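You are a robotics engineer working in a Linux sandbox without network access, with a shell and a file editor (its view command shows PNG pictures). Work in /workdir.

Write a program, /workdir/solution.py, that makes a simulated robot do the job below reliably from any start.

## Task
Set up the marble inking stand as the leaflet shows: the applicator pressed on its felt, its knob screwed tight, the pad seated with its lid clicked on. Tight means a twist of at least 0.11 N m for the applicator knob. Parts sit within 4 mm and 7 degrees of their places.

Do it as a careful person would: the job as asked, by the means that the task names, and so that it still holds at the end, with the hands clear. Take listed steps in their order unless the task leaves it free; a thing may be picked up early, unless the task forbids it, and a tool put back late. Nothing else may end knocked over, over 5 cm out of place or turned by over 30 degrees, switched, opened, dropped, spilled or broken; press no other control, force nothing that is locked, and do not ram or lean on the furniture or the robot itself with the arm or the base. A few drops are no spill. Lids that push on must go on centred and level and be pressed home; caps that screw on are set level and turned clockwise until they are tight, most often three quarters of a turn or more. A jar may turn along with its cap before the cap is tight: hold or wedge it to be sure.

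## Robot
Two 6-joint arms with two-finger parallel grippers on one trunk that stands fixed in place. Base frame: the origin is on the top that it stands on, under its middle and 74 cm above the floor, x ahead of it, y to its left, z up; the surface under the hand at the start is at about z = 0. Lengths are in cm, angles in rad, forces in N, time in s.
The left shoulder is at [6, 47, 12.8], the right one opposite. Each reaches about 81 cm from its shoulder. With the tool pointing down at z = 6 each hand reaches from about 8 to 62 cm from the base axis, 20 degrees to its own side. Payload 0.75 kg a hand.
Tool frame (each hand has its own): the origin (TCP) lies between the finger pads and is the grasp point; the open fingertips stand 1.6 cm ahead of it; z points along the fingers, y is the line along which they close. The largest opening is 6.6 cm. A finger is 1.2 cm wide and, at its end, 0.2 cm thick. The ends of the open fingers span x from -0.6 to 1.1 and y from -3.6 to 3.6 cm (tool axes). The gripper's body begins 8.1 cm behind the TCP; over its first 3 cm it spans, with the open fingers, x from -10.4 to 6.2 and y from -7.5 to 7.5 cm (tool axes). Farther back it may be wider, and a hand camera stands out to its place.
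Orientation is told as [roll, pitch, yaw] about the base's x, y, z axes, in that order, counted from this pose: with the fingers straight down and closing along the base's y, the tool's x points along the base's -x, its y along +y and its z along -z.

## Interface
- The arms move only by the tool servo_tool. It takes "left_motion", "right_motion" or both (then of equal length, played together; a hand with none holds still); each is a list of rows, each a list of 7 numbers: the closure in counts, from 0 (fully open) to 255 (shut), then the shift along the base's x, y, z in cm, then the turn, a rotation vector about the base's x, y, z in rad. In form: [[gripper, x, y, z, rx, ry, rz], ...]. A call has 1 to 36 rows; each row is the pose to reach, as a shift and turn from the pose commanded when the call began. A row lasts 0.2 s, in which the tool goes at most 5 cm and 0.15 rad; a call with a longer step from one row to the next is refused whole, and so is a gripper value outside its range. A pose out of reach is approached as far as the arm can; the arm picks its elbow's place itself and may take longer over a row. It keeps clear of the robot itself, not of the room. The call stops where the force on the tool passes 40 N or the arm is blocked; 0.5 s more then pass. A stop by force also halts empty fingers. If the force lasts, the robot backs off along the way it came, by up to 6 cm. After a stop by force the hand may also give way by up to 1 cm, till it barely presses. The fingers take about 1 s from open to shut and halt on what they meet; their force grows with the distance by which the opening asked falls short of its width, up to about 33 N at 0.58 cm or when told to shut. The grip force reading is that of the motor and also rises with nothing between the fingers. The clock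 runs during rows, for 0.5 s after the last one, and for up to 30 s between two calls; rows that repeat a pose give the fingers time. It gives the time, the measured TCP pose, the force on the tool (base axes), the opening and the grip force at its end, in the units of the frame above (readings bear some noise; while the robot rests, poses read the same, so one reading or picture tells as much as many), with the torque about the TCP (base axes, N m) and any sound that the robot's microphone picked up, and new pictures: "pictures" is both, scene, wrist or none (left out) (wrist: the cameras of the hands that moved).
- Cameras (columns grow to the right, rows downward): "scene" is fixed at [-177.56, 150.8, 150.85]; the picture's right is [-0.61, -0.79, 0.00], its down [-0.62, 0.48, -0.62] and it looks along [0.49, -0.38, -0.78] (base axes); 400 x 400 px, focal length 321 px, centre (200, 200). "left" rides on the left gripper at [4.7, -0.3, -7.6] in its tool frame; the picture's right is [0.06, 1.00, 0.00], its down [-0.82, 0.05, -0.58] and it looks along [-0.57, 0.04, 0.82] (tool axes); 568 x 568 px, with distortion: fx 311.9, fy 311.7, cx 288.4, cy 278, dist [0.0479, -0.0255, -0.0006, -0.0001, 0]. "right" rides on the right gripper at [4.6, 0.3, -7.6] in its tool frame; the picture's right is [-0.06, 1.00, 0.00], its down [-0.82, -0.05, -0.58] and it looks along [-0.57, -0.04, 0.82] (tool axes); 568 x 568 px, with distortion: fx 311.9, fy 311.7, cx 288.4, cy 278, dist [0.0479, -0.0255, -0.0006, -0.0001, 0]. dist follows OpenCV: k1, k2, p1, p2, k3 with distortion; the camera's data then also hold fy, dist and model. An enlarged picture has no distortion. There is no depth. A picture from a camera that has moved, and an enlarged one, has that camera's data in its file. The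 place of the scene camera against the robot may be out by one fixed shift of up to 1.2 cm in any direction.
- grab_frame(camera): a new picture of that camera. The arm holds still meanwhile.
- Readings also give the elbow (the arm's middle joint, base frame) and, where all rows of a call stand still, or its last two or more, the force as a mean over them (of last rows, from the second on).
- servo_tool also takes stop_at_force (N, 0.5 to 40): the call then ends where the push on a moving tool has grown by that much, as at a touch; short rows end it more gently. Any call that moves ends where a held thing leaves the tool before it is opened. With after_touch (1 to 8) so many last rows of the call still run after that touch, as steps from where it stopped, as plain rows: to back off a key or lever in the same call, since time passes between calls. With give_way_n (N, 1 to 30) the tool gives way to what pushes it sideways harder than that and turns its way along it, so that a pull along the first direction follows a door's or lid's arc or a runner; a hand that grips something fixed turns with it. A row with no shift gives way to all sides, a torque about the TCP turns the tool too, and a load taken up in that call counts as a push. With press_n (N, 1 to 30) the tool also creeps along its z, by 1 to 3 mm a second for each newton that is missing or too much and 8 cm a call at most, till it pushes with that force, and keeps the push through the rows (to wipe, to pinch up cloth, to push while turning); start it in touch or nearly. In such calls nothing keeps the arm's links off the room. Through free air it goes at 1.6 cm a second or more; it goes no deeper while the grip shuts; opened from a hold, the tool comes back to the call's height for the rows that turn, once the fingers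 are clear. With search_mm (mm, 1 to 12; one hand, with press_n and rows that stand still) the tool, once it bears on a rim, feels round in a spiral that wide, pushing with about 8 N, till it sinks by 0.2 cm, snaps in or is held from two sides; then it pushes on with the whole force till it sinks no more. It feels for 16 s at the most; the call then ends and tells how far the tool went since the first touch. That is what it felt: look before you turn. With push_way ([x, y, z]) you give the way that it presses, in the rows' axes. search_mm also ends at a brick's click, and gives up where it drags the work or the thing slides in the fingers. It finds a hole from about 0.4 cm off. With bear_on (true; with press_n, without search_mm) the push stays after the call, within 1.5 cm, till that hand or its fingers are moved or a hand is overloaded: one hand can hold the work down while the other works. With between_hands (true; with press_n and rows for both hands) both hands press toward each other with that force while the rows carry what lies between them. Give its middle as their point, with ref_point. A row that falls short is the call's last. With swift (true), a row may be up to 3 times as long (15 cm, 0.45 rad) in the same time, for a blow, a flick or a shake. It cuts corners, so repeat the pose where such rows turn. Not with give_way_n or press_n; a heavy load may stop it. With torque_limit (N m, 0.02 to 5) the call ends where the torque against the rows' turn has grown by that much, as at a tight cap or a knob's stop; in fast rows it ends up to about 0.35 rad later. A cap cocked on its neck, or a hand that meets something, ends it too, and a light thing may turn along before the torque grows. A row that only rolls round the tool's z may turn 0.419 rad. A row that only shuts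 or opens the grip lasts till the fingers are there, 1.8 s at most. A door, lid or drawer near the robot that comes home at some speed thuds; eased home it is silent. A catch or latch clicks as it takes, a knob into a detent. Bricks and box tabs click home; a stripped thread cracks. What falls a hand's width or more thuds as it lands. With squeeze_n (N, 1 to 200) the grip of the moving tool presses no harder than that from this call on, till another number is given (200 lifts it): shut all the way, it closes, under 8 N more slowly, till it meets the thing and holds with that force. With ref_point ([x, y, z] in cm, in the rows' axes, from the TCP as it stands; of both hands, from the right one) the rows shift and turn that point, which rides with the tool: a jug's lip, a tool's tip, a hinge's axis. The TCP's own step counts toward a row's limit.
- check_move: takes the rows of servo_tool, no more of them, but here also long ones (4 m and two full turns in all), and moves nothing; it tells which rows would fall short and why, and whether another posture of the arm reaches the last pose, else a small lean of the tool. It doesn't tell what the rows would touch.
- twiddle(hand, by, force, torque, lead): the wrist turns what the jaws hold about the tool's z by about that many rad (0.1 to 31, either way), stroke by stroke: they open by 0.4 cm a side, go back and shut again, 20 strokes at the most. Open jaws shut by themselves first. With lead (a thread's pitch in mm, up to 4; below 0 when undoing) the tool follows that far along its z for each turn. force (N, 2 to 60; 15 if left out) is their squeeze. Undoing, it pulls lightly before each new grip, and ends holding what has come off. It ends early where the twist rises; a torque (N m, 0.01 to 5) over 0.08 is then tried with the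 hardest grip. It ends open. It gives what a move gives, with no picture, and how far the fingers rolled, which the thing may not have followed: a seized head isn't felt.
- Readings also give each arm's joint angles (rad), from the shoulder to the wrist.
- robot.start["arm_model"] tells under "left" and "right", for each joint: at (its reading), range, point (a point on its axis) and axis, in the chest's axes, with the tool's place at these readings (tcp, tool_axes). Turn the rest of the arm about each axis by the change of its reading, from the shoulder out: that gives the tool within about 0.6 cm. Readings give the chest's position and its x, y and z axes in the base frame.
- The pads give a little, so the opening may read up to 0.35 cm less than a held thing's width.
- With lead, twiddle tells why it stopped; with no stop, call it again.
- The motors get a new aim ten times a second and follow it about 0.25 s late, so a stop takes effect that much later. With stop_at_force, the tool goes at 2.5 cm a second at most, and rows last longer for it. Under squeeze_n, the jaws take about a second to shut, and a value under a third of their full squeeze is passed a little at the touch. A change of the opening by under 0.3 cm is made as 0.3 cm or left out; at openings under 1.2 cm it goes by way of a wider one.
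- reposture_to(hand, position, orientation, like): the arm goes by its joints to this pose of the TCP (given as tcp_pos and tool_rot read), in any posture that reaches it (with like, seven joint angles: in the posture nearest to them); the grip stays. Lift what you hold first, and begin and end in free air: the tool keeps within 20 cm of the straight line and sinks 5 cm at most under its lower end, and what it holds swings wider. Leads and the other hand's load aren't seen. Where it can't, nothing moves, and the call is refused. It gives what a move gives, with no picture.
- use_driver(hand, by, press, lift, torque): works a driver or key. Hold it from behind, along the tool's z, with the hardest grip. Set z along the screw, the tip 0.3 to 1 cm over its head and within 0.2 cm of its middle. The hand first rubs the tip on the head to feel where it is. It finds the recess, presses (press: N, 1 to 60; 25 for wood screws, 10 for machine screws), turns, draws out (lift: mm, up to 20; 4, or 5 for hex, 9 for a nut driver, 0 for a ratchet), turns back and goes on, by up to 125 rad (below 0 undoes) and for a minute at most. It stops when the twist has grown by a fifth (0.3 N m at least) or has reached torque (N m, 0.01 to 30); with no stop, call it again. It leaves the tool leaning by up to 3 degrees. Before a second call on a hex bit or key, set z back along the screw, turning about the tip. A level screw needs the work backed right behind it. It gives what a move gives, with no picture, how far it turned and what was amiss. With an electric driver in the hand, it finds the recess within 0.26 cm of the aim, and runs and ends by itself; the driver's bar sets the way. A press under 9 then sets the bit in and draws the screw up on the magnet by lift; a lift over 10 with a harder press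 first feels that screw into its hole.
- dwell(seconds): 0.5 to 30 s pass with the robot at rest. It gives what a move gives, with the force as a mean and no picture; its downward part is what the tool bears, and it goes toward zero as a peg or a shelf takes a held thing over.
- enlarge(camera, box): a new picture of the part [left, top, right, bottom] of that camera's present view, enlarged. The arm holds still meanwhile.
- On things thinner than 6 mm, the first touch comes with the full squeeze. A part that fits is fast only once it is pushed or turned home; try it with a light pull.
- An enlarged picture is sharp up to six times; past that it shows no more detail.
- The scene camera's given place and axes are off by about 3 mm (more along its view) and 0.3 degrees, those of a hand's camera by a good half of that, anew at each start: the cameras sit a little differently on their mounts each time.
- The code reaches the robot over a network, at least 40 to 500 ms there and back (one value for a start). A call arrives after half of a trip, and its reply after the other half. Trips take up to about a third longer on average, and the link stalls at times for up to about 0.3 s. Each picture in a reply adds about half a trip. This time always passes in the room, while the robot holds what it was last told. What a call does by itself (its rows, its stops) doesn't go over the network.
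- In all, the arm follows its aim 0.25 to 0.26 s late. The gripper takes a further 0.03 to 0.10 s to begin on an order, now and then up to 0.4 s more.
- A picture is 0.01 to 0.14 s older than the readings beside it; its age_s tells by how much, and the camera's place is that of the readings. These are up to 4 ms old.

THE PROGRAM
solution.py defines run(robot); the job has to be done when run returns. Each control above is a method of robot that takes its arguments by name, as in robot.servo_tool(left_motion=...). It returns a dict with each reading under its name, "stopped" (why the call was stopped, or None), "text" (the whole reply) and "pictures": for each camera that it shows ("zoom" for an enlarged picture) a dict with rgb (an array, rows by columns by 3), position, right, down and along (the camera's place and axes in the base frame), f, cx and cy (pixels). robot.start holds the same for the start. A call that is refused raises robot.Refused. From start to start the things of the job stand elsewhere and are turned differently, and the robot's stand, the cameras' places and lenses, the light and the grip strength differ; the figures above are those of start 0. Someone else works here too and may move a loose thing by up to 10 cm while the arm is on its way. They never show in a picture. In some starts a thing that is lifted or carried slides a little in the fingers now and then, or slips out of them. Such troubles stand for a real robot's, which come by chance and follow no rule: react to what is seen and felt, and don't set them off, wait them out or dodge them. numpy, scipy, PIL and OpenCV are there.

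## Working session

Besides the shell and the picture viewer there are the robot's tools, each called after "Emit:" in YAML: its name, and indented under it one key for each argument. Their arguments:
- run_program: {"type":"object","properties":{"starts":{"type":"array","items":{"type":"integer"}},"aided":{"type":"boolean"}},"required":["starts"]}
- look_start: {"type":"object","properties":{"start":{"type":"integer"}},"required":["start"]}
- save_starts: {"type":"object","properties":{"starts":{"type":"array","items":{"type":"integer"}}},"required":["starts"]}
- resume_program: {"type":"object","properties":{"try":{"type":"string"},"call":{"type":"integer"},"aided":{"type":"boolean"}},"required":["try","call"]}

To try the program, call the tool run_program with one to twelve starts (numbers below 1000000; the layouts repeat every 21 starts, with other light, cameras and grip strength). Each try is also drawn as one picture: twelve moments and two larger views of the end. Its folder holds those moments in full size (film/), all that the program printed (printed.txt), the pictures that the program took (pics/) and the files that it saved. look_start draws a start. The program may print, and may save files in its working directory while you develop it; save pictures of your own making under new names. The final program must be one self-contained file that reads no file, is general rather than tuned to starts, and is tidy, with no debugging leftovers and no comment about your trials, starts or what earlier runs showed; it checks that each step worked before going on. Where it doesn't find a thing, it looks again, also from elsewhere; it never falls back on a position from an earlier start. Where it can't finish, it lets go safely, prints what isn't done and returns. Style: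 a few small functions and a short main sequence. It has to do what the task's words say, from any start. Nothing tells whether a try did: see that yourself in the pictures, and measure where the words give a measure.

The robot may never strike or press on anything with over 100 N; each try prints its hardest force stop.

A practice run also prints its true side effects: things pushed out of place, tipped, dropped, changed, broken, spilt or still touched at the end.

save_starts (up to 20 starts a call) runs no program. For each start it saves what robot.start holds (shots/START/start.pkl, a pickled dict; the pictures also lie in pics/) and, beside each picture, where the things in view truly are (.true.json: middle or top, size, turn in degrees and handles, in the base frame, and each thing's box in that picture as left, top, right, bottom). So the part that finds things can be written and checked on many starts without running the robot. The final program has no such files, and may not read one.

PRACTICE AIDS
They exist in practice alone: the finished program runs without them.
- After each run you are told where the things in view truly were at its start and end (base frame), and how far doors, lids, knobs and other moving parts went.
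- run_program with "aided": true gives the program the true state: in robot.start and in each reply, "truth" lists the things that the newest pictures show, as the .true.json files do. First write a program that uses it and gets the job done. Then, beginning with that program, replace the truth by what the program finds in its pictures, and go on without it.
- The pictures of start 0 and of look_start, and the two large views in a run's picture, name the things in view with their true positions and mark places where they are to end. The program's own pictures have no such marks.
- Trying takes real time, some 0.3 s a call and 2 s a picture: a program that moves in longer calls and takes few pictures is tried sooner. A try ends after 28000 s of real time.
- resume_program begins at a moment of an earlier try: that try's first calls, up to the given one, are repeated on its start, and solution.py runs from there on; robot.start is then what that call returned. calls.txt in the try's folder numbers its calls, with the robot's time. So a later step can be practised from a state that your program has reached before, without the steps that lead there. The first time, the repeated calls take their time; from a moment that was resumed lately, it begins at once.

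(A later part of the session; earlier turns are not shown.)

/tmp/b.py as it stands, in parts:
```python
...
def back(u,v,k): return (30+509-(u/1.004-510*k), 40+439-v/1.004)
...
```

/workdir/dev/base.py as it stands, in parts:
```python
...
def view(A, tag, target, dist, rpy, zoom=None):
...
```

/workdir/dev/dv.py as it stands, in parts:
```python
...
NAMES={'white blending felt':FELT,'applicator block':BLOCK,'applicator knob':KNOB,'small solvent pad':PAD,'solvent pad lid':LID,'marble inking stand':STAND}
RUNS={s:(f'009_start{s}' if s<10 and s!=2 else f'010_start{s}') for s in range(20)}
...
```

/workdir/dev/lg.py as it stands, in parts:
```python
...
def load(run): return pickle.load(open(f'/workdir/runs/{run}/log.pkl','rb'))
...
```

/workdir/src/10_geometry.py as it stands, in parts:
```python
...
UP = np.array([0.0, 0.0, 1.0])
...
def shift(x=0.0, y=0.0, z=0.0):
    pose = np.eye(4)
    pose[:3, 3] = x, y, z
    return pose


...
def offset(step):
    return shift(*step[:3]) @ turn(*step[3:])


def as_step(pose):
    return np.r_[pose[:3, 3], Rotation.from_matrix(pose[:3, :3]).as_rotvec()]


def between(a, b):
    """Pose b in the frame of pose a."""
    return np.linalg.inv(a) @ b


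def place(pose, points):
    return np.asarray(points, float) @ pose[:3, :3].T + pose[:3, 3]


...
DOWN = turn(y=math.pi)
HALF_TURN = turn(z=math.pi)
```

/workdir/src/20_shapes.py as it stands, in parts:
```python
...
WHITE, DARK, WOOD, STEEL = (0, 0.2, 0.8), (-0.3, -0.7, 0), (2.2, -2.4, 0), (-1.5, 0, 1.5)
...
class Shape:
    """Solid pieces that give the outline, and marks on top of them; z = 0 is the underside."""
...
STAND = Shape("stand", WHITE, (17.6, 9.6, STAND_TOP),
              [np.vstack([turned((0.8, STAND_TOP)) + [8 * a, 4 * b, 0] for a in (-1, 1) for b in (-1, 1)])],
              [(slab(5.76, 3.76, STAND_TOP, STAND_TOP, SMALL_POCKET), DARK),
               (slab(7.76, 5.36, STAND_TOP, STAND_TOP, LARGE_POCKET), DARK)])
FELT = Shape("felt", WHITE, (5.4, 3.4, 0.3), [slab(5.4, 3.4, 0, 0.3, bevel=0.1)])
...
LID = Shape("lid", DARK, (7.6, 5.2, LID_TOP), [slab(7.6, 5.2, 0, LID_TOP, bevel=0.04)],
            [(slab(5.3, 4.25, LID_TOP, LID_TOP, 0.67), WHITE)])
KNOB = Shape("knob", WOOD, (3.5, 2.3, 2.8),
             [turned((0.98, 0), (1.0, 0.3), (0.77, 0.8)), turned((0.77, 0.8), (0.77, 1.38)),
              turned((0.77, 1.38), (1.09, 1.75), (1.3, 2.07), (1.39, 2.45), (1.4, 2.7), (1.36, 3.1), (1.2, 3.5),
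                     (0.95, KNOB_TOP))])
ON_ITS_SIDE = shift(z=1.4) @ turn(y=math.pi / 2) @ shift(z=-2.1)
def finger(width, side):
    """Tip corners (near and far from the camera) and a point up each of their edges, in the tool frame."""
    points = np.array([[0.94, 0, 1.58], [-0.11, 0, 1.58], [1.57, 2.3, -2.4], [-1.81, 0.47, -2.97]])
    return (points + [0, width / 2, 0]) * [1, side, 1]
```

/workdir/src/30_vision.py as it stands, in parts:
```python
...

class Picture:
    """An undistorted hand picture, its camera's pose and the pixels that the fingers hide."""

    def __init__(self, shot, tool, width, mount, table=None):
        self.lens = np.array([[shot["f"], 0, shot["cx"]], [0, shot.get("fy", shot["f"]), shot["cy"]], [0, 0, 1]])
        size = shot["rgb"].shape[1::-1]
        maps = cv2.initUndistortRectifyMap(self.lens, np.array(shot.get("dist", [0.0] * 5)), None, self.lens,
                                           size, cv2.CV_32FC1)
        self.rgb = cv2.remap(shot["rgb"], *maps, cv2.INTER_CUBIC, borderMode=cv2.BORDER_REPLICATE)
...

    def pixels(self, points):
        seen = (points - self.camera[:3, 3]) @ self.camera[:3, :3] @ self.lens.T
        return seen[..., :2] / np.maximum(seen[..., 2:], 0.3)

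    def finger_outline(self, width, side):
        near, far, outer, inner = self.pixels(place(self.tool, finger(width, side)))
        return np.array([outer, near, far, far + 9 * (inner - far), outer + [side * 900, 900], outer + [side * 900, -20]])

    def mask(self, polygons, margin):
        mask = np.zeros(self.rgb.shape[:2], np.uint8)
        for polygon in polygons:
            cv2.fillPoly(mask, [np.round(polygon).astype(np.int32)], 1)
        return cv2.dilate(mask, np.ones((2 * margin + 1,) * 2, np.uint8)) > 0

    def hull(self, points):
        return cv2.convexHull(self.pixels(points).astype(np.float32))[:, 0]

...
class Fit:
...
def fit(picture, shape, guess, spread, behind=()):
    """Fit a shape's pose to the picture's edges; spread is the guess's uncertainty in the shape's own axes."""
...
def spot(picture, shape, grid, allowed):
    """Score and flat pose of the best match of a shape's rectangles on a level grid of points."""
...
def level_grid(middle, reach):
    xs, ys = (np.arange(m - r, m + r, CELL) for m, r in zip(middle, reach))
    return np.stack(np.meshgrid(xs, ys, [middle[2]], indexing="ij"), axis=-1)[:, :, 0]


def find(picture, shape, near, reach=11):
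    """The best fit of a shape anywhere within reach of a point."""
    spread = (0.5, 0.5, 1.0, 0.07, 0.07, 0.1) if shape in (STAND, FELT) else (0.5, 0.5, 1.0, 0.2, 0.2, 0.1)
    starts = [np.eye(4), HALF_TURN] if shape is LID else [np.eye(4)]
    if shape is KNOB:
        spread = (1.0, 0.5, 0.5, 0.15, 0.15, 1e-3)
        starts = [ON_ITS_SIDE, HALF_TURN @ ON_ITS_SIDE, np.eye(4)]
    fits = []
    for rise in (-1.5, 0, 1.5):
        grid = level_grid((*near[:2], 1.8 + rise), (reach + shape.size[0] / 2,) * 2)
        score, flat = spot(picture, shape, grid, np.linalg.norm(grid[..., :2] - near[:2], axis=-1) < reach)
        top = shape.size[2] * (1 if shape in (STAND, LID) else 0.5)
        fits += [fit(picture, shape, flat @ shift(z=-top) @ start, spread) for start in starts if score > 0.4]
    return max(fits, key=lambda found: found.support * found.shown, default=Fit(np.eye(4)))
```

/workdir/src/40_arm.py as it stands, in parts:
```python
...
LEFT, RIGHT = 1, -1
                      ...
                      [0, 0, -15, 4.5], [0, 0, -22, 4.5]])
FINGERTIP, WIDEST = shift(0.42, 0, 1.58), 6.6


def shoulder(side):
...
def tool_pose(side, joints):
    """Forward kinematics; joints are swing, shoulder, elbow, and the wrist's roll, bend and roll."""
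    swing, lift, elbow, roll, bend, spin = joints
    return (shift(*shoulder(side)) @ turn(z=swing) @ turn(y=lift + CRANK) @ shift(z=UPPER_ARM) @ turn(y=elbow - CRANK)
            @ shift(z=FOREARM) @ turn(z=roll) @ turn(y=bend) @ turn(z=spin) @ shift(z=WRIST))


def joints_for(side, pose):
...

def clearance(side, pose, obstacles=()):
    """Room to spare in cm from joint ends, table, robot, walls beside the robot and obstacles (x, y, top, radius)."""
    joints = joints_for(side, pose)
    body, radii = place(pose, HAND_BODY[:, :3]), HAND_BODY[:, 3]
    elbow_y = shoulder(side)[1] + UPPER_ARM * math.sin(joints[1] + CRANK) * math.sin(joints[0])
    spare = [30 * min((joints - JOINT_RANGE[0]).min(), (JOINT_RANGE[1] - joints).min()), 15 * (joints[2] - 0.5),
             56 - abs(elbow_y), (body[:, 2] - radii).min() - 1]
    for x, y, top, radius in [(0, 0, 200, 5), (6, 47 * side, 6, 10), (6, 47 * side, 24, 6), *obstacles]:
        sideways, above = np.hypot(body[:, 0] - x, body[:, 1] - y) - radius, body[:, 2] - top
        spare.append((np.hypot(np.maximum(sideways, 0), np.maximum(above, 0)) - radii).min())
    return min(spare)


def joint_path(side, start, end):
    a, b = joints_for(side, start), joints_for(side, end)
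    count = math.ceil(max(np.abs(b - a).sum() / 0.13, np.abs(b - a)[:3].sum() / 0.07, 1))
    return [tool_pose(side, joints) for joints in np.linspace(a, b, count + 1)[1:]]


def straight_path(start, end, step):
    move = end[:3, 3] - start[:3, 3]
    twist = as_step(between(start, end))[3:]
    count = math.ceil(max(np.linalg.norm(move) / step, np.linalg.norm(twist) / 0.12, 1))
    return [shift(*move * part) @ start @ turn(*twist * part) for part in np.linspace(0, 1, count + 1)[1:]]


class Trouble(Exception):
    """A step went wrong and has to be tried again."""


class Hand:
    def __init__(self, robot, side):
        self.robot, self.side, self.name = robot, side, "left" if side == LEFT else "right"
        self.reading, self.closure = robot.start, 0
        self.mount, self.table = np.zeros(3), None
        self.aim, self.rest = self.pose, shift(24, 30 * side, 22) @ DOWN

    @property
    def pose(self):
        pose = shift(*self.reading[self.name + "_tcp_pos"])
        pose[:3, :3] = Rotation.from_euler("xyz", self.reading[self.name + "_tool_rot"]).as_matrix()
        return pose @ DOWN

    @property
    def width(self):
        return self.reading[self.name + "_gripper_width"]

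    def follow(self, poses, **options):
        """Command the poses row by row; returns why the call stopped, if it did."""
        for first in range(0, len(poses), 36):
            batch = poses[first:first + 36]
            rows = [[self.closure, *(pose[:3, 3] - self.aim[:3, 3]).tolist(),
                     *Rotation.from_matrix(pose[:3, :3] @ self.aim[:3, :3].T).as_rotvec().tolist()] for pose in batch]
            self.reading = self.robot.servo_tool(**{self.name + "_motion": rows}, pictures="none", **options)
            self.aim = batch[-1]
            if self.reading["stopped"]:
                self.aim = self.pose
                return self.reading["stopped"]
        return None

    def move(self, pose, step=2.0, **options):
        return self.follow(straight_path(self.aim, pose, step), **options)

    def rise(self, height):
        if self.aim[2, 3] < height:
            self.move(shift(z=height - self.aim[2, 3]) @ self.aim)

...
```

```bash
cd /workdir; cat > /tmp/k2.py <<'E'
import sys; sys.path.insert(0,'/workdir/dev')
from show import *
L=load('015_start3')
e=[e for e in L if 'pic' in e][10]
print({k:v for k,v in e.items() if k not in('pic','fits','truth')})
print(e['truth'])
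print(L[e['n']-2]['text'])
A=np.array([as_step(between(e['pic']['tool'],e['pic']['camera'])) for e in L if 'pic' in e and e['side']=='left'][2:])
A0=np.median(A,0); print(A0); print(((A-A0)*[10,10,10,1e3,1e3,1e3]).round(1)[:60])
E
python3 /tmp/k2.py
```

```text
{'call': 'grab_frame', 'n': 23, 'args': {'camera': 'left'}, 'stopped': None, 'text': 'taken', 'taken': '', 'side': 'left'}
[{'name': 'marble inking stand', 'centre': [20.2, -1.3, 1.1], 'size': [17.6, 9.6, 2.1], 'yaw': -129.0, 'tilt': 0, 'foot_top_z': [0.0, 2.1]}, {'name': 'white blending felt', 'centre': [13.9, 21.4, 1.8], 'size': [5.4, 3.4, 0.3], 'yaw': -73.0, 'tilt': 0, 'foot_top_z': [1.6, 1.9]}, {'name': 'applicator block', 'centre': [28.4, 22.3, 2.0], 'size': [5.6, 3.6, 3.0], 'yaw': 107.0, 'tilt': 22, 'foot_top_z': [-0.1, 4.1]}, {'name': 'small solvent pad', 'centre': [12.3, -17.7, 2.0], 'size': [7.6, 5.2, 2.3], 'yaw': -74.0, 'tilt': 0, 'foot_top_z': [0.8, 3.1]}, {'name': 'solvent pad lid', 'centre': [22.8, -31.9, 1.5], 'size': [7.6, 5.2, 1.3], 'yaw': 122.0, 'tilt': 0, 'foot_top_z': [0.8, 2.1]}, {'name': 'applicator parts board', 'centre': [16.6, 26.9, 0.8], 'size': [20.0, 18.0, 1.6], 'yaw': -73.0, 'tilt': 0, 'foot_top_z': [0.0, 1.6]}, {'name': 'solvent pad board', 'centre': [15.7, -27.6, 0.4], 'size': [20.0, 18.0, 0.8], 'yaw': -116.0, 'tilt': 0, 'foot_top_z': [0.0, 0.8]}, {'name': 'inking leaflet', 'centre': [46.9, -7.8, 13.3], 'size': [42.0, 19.3, 26.5], 'yaw': -103.0, 'tilt': 0, 'foot_top_z': [0.0, 26.5]}, {'name': 'frame bar board', 'centre': [38.0, 26.5, -30.6], 'size': [26.0, 26.0, 0.8], 'yaw': -90.0, 'tilt': 0, 'foot_top_z': [-31.0, -30.2]}]
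t: 59.2
left_tcp_pos: [13.56, 20.89, 2.95]
left_tool_rot: [-0.01, -0.025, -1.305]
left_wrist_force: [-0.5, -0.8, 2.5]
left_moment: [0.11, 0.05, 0.01]
left_gripper_width: 6.6
left_grasp_force: 0.1
left_joint angles: [1.281, -0.049, 0.0, 2.356, 0.014, 0.812, -0.035]
left_elbow: [7.31, 42.71, 43.11]
right_tcp_pos: [23.96, -30.02, 22.18]
right_tool_rot: [-0.012, -0.006, 0.0]
right_wrist_force: [0.1, 0.9, 0.6]
right_moment: [0.0, 0.01, 0.0]
right_gripper_width: 6.6
right_grasp_force: 0.1
right_joint angles: [0.768, -0.365, 0.0, 1.963, -0.012, 1.55, 0.766]
right_elbow: [2.31, -50.59, 43.01]
left joints allow a turn about the tool's z of: [2.967, -2.967]
chest position: [-0.0, 0.0, 12.81]
chest axes: [[1.0, 0.0, 0.0], [0.0, 1.0, 0.0], [0.0, 0.0, 1.0]]
[ 4.62 -0.14 -7.57 -0.49 -0.46  1.46]
[[ 0.3 -0.2  0.  -2.   1.8 -0.2]
 [ 0.2 -0.6 -0.4 -0.5  2.5  0.4]
 [ 0.1  0.1  0.   0.2  0.9  0. ]
 [-0.2 -0.2  0.1  1.1  0.9  0.8]
 [-0.  -0.2  0.3  0.1  1.3 -0.1]
 [ 0.3 -0.  -0.1  1.2  1.1  0.5]
 [ 0.1  0.2 -0.1  0.8 -0.2  1.4]
 [ 0.1 -0.1  0.3  0.  -0.9 -1.2]
 [-0.  -0.  -0.1 -1.  -0.4 -0.4]
 [ 0.1  0.  -0.4 -0.4 -0.1 -0.2]
 [-0.2  0.3 -0.1 -1.5 -0.6  0.5]
 [-0.2  0.1 -0.5  0.5 -0.8  0.5]
 [ 0.2  0.2  0.3 -0.3 -0.9  0.2]
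 [-0.  -0.   0.1 -0.9  1.2  0.3]
 [ 0.  -0.3 -0.1 -0.5  1.7  0.7]
 [ 0.1  0.2 -0.3  0.1  0.5  0.8]
 [-0.  -0.2  0.2  1.  -0.   0.4]
 [-0.2 -0.3  0.3  0.5  2.2  0.1]
 [-0.1 -0.3 -0.  -0.3 -0.2 -0.6]
 [-0.2 -0.4  0.2  0.3  1.3  0.6]
 [-0.3  0.   0.2  0.3  0.1  0.2]
 [ 0.1  0.2 -0.1  0.  -2.  -0.9]
 [-0.3  0.   0.  -0.7 -0.4 -1.1]
 [-0.2  0.1  0.2  1.3  0.  -0.3]
 [-0.2 -0.6 -0.1 -0.5  2.   0. ]
 [ 0.3 -0.3 -0.2  0.8  2.3 -0. ]
 [ 0.3 -0.3  0.3  0.7  1.9  0.4]
 [ 0.5  0.3 -0.  -1.4 -0.   0.7]
 [ 0.3 -0.4  0.  -1.3  1.2  0.2]
 [ 0.6 -0.2  0.   0.1  2.3  0.9]
 [ 0.1  0.1 -0.2 -0.2  1.4 -0.9]
 [ 0.1  0.1 -0.   0.5  0.4  0.7]
 [ 0.3 -0.   0.1 -0.8 -0.7 -0.9]
 [ 0.  -0.   0.   0.3  0.1  0. ]
 [ 0.  -0.  -0.1 -1.6 -0.6  0.2]
 [-0.6  0.2  0.4  1.8 -0.3 -1.1]
 [-0.4  0.2  0.3  1.5 -0.6 -1.6]
 [-0.3 -0.1  0.4 -0.5  0.4 -1.4]
 [-0.5  0.1  0.3 -0.7 -0.3 -1.3]
 [ 0.   0.2 -0.4 -0.4  0.1  0.2]
 [-0.  -0.4  0.2 -1.5  1.2  0. ]
 [ 0.   0.   0.1  1.   1.4  0.8]
 [ 0.4  0.1 -0.1 -0.7  0.1  1.1]
 [-0.2 -0.2 -0.3  0.5  0.8 -0.1]
 [ 0.1  0.1 -0.1 -1.4 -0.5 -1.2]
 [-0.1 -0.  -0.1 -0.  -1.1 -0.6]
 [-0.2  0.2 -0.1 -0.3 -0.2  0.2]
 [ 0.1  0.1  0.2  1.1 -0.2 -0.9]
 [-0.1 -0.  -0.5 -0.5  0.9 -0.3]
 [-0.1  0.1  0.   0.3 -0.9 -1.1]
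 [-0.2  0.2 -0.   0.  -0.8  0.6]
 [-0.   0.2  0.1  0.  -0.4 -0.2]
 [-0.   0.1 -0.  -0.7 -0.8 -1.1]
 [-0.3 -0.3  0.2  0.5  0.7 -0.2]
 [ 0.   0.1 -0.2 -1.6 -1.6 -0.3]
 [ 0.  -0.1 -0.1  1.8 -0.1 -0.4]
 [ 0.1  0.1  0.3 -1.2 -0.2 -0.2]]
```

```bash
cd /workdir
python3 - <<'E'
p='/workdir/src/30_vision.py'; s=open(p).read()
old=s[s.index("class Picture:"):s.index("    def pixels(self, points):")]
new='''def camera_pose(shot):
    pose = shift(*shot["position"])
    pose[:3, :3] = Rotation.from_matrix(np.array([shot["right"], shot["down"], shot["along"]]).T).as_matrix()
    return pose


class Picture:
    """An undistorted hand picture, the poses of its tool and camera, and the pixels that the fingers hide."""

    def __init__(self, shot, tool, camera, width, table):
        self.lens = np.array([[shot["f"], 0, shot["cx"]], [0, shot.get("fy", shot["f"]), shot["cy"]], [0, 0, 1]])
        size = shot["rgb"].shape[1::-1]
        maps = cv2.initUndistortRectifyMap(self.lens, np.array(shot.get("dist", [0.0] * 5)), None, self.lens,
                                           size, cv2.CV_32FC1)
        self.rgb = cv2.remap(shot["rgb"], *maps, cv2.INTER_CUBIC, borderMode=cv2.BORDER_REPLICATE)
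        self.smooth = cv2.GaussianBlur(self.rgb.astype(np.float32), (0, 0), 0.7) + 20
        self.log = np.log(self.smooth)
        self.tool, self.camera = tool, camera
        self.border = (np.minimum(*maps) < 2) | (maps[0] > size[0] - 3) | (maps[1] > size[1] - 3)
        self.hidden = self.border | self.mask([self.finger_outline(width, side) for side in (-1, 1)], 4)
        warm = self.log[~self.hidden & (self.log[..., 0] - self.log[..., 2] > 0.3)]
        self.table = np.median(warm, axis=0) if table is None else table

'''
s=s.replace(old,new)
old=s[s.index("def find(picture"):]
new='''def fills(picture, shape, pose):
    """Whether the inside of a fitted outline has the shape's own tone."""
    core = np.vstack(shape.pieces)
    core = (core + core.mean(axis=0)) / 2
    inside = picture.mask([picture.hull(place(pose, core))], 0) & ~picture.hidden
    return shape is LID or inside.any() and np.median((picture.log[inside] - picture.table) @ shape.tone) > 0.05


def find(picture, shape, near, reach, avoid=()):
    """The best fit of a shape within reach of a point, away from the points to avoid."""
    spread = (0.5, 0.5, 1.0, 0.07, 0.07, 0.1) if shape in (STAND, FELT) else (0.5, 0.5, 1.0, 0.2, 0.2, 0.1)
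    starts = [np.eye(4), HALF_TURN] if shape is LID else [np.eye(4)]
    if shape is KNOB:
        spread = (1.0, 0.5, 0.5, 0.15, 0.15, 1e-3)
        starts = [ON_ITS_SIDE, HALF_TURN @ ON_ITS_SIDE, np.eye(4)]
    fits = []
    for height in (0.3, 1.8, 3.3):
        grid = level_grid((*near[:2], height), (reach + shape.size[0] / 2 + 1,) * 2)
        allowed = np.linalg.norm(grid[..., :2] - near[:2], axis=-1) < reach
        for point in avoid:
            allowed &= np.linalg.norm(grid[..., :2] - point[:2], axis=-1) > 3.5
        score, flat = spot(picture, shape, grid, allowed)
        top = shape.size[2] * (1 if shape in (STAND, LID) else 0.5)
        fits += [fit(picture, shape, flat @ shift(z=-top) @ start, spread) for start in starts if score > 0.4]
    return best_fit([seen for seen in fits if fills(picture, shape, seen.pose)])


def best_fit(fits):
    return max(fits, key=lambda seen: seen.support * seen.shown, default=Fit(np.eye(4)))


def refit(picture, shape, guess, spread, behind=()):
    """Fit about a guess; if that is poor, also about guesses moved across the view."""
    fits = [fit(picture, shape, guess, spread, behind)]
    if fits[0].support < 0.75:
        steps = [picture.camera[:3, :2] @ step for step in product((-1.5, 0, 1.5), repeat=2) if any(step)]
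        fits += [fit(picture, shape, shift(*step) @ guess, np.maximum(spread, (0.5, 0.5, 0.5, 0, 0, 0)), behind)
                 for step in steps]
    return best_fit(fits)
'''
s=s.replace(old,new).replace("\n\n\n\nCELL","\n\n\nCELL")
open(p,'w').write(s)

p='/workdir/src/40_arm.py'; s=open(p).read()
old=s[s.index("class Trouble"):]
new='''class Trouble(Exception):
    """A step went wrong and has to be tried again."""


class Lost(Trouble):
    """A thing is not where it was last seen."""


class Hand:
    """One arm with its gripper and camera. Its poses are those that the arm reads, good only near each other."""

    def __init__(self, robot, side):
        self.robot, self.side, self.name = robot, side, "left" if side == LEFT else "right"
        self.reading, self.closure, self.sounds = robot.start, 0, ""
        self.aim, self.rest = self.pose, shift(24, 30 * side, 22) @ DOWN
        self.mount = self.nominal_mount = between(self.pose, camera_pose(robot.start["pictures"][self.name]))
        self.table = self.stand = self.load = self.held = None

    @property
    def pose(self):
        pose = shift(*self.reading[self.name + "_tcp_pos"])
        pose[:3, :3] = Rotation.from_euler("xyz", self.reading[self.name + "_tool_rot"]).as_matrix()
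        return pose @ DOWN

    @property
    def width(self):
        return self.reading[self.name + "_gripper_width"]

    @property
    def push(self):
        return self.reading[self.name + "_wrist_force"][2]

    @property
    def twist(self):
        return -self.pose[:3, 2] @ self.reading[self.name + "_moment"]

    def follow(self, poses, **options):
        """Command the poses row by row. A stop is trouble, unless it was asked for by a torque limit."""
        for first in range(0, len(poses), 36):
            batch = poses[first:first + 36]
            rows = [[self.closure, *(pose[:3, 3] - self.aim[:3, 3]).tolist(),
                     *Rotation.from_matrix(pose[:3, :3] @ self.aim[:3, :3].T).as_rotvec().tolist()] for pose in batch]
            self.reading = self.robot.servo_tool(**{self.name + "_motion": rows}, pictures="none", **options)
            self.sounds += str(self.reading.get("heard") or "")
            self.aim = self.pose if self.reading["stopped"] else batch[-1]
            if self.reading["stopped"] and "torque_limit" in options:
                return
            if self.reading["stopped"]:
                raise Trouble(f"the {self.name} arm was stopped: {self.reading['stopped']}")

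    def move(self, *poses, step=1.5):
        self.follow([row for a, b in zip((self.aim, *poses), poses) for row in straight_path(a, b, step)] + [poses[-1]])

    def travel(self, pose, height=CLEAR_HEIGHT):
        """Swing to a pose at a safe height, by way of the rest pose if the direct way is tight."""
        start, end = (shift(z=max(0, height - tool[2, 3])) @ tool for tool in (self.aim, pose))
        rest = joints_for(self.side, self.rest)[:5]
        detour = [start, *(tool_pose(self.side, [*rest, joints_for(self.side, tool)[5]]) for tool in (start, end)), end]
        ways = [[row for a, b in zip(stops, stops[1:]) for row in joint_path(self.side, a, b)]
                for stops in ([start, end], detour)]
        way = max(ways, key=lambda rows: min(1, *(clearance(self.side, row) for row in rows)))
        self.follow(straight_path(self.aim, start, 2) + [shift(z=max(0, height - row[2, 3])) @ row for row in way]
                    + straight_path(end, pose, 2) + [pose])

    def swoop(self, pose, back=UP, trust=0.7):
        """Come to a pose from well back, so that the joints' friction holds them the same way each time.

        What the tool then misses by is taken off later commands, as far as it is trusted (not after a touch).
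        """
        start = shift(*SWOOP * back) @ pose
        self.follow(straight_path(self.aim, start, 1.5) + [start] + straight_path(start, pose, 0.6) + [pose])
        self.aim = self.aim @ offset(trust * as_step(between(self.aim, self.pose)))

    def grip(self, width, **options):
        self.closure = round(255 * (1 - min(width / WIDEST, 1)))
        self.follow([self.aim] * 3, **options)

    def holds(self, shape):
        return self.closure == 255 and -0.5 < self.width - shape.size[1] < 0.6

    def release(self):
        """Ease off any push, open the fingers and draw them back."""
        for _ in range(6):
            if self.push < 2:
                break
            self.move(shift(z=0.3) @ self.aim)
        self.load = None
        self.grip(self.width + 1.5, squeeze_n=200)
        self.move(self.aim @ shift(z=-7), step=1.0)
        self.grip(WIDEST)

    def look(self):
        shot = self.robot.grab_frame(camera=self.name)["pictures"][self.name]
        tool = camera_pose(shot) @ np.linalg.inv(self.nominal_mount)
        return Picture(shot, tool, tool @ self.mount, self.width, self.table)

    def calibrate(self):
        """Learn the table's colour, and from the open fingers where the camera really sits."""
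        picture = self.look()
        picture.hidden = picture.border
        fingers = Shape("fingers", DARK, (), [finger(self.width, side) for side in (-1, 1)])
        seen = fit(picture, fingers, picture.tool, (0.2, 0.2, 0.2, 0.002, 0.002, 0.002))
        self.mount, self.table = between(seen.pose, picture.camera), picture.table
'''
s=s.replace(old,new)
s=s.replace("FINGERTIP, WIDEST = shift(0.42, 0, 1.58), 6.6\n","FINGERTIP, WIDEST = shift(0.42, 0, 1.58), 6.6\nCLEAR_HEIGHT, SWOOP = 13.5, 4.5\n")
s=s.replace('''def clearance(side, pose, obstacles=()):
    """Room to spare in cm from joint ends, table, robot, walls beside the robot and obstacles (x, y, top, radius)."""''','''def clearance(side, pose):
    """Room to spare in cm from the joints' ends, the table, the robot's trunk and shoulder, and the room's sides."""''').replace(", *obstacles]","]")
open(p,'w').write(s)
p='/workdir/src/20_shapes.py'; s=open(p).read()
s=s.replace('KNOB = Shape("knob", WOOD, (3.5, 2.3, 2.8),','KNOB = Shape("knob", WOOD, (3.5, 2.7, 2.8),')
open(p,'w').write(s)
E
cat > /tmp/k3.py <<'E'
import sys; sys.path.insert(0,'/workdir/dev')
from dv import *
for s,r in RUNS.items():
    L=load(r); T={}
    for e in L:
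        if e['tag']=='survey':
            for t in e['truth']: T[t['name']]=t
    P=[(NAMES[n].name,t) for n,t in T.items() if n in NAMES]
    def poly(t):
        return cv2.boxPoints((tuple(t['centre'][:2]),tuple(t['size'][:2]),t['yaw']))
    def dist(a,b):
        return min(-cv2.pointPolygonTest(poly(a),tuple(map(float,q)),True) for i in range(4) for q in np.linspace(poly(b)[i],poly(b)[(i+1)%4],20))
    d=sorted((round(dist(a[1],b[1]),1),a[0],b[0]) for i,a in enumerate(P) for b in P[i+1:])
    k=[t for n,t in P if n=='knob'][0]; st=[t for n,t in P if n=='stand'][0]; lf=T.get('inking leaflet')
    print(s,d[:2],'knob',k['centre'],k['yaw'],k['tilt'],'stand',st['centre'][:2],st['yaw'],'leaflet',lf and (lf['centre'][:2],lf['yaw']))
E
python3 /tmp/k3.py
```

```text
0 [(6.4, 'block', 'knob'), (6.7, 'block', 'felt')] knob [19.6, 34.4, 2.2] 159.0 90 stand [20.6, 0.4] 18.0 leaflet ([48.8, 6.3], -76.0)
1 [(4.9, 'stand', 'felt'), (6.5, 'block', 'knob')] knob [11.4, 30.3, 2.2] 19.0 90 stand [21.2, 0.2] -90.0 leaflet ([49.0, 1.3], -96.0)
2 [(3.1, 'stand', 'lid'), (7.8, 'felt', 'knob')] knob [17.6, 32.5, 2.2] 8.0 90 stand [20.0, -4.1] -148.0 leaflet ([48.9, -6.0], -110.0)
3 [(4.6, 'stand', 'pad'), (8.7, 'felt', 'knob')] knob [17.1, 34.9, 2.2] 118.0 90 stand [20.2, -1.3] -129.0 leaflet ([46.9, -7.8], -103.0)
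4 [(5.6, 'stand', 'lid'), (6.9, 'pad', 'lid')] knob [18.5, 40.3, 1.3] -152.0 76 stand [19.7, 0.9] 19.0 leaflet ([47.3, 8.5], -72.0)
5 [(4.0, 'block', 'knob'), (5.5, 'knob', 'felt')] knob [13.9, 30.2, 2.2] -19.0 90 stand [22.1, -2.0] 158.0 leaflet ([48.2, -12.8], -80.0)
6 [(7.3, 'knob', 'felt'), (11.3, 'stand', 'pad')] knob [11.6, 33.4, 2.2] -145.0 90 stand [22.5, 5.4] 21.0 leaflet ([49.2, 6.3], -98.0)
7 [(2.8, 'stand', 'pad'), (6.6, 'pad', 'lid')] knob [13.0, 34.0, 2.2] -5.0 90 stand [17.5, -3.1] -19.0 leaflet ([45.7, 0.5], -86.0)
8 [(3.0, 'block', 'knob'), (4.2, 'pad', 'lid')] knob [12.9, 32.6, 2.2] 178.0 90 stand [18.8, 4.7] -14.0 leaflet ([47.4, 1.0], -100.0)
9 [(4.7, 'pad', 'lid'), (5.3, 'felt', 'block')] knob [8.9, -29.9, 2.2] -84.0 90 stand [16.7, 1.9] -49.0 leaflet ([-19.3, -1.4], 86.0)
10 [(3.0, 'block', 'felt'), (9.4, 'stand', 'felt')] knob [16.0, 34.5, 2.2] 163.0 90 stand [19.9, 3.0] -143.0 leaflet ([47.0, -8.8], -106.0)
11 [(5.7, 'block', 'felt'), (7.2, 'pad', 'lid')] knob [17.5, 29.6, 2.2] -109.0 90 stand [18.8, 0.4] 41.0 leaflet ([45.2, -5.4], -94.0)
12 [(3.7, 'stand', 'block'), (4.5, 'stand', 'pad')] knob [3.7, 29.2, 2.2] 169.0 90 stand [16.8, -2.8] -90.0 leaflet ([43.5, -4.7], -99.0)
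13 [(2.7, 'felt', 'knob'), (7.6, 'stand', 'lid')] knob [13.2, 27.2, 2.2] -123.0 90 stand [20.8, 3.2] -145.0 leaflet ([48.4, 5.7], -108.0)
14 [(4.5, 'block', 'knob'), (5.8, 'block', 'felt')] knob [20.6, 27.0, 2.2] -57.0 90 stand [20.2, -1.1] 3.0 leaflet ([49.2, 11.6], -93.0)
15 [(2.5, 'block', 'felt'), (3.1, 'pad', 'lid')] knob [18.3, 33.1, 2.2] 138.0 90 stand [23.7, 0.4] 84.0 leaflet ([46.2, 7.5], -87.0)
16 [(4.2, 'block', 'felt'), (6.1, 'knob', 'felt')] knob [15.0, 28.0, 2.2] 55.0 90 stand [22.3, -1.0] 42.0 leaflet ([48.4, -4.6], -79.0)
17 [(5.0, 'felt', 'block'), (5.8, 'knob', 'felt')] knob [19.4, 27.2, 2.2] 121.0 90 stand [18.3, -0.7] -120.0 leaflet ([47.2, -2.7], -76.0)
18 [(6.8, 'stand', 'pad'), (9.1, 'felt', 'knob')] knob [15.5, 35.8, 2.2] 48.0 90 stand [18.8, 0.0] 41.0 leaflet ([47.2, 2.2], -92.0)
19 [(4.0, 'block', 'felt'), (4.6, 'stand', 'pad')] knob [15.9, 29.1, 2.2] -155.0 90 stand [21.8, 2.6] -115.0 leaflet ([47.0, 10.5], -95.0)
```

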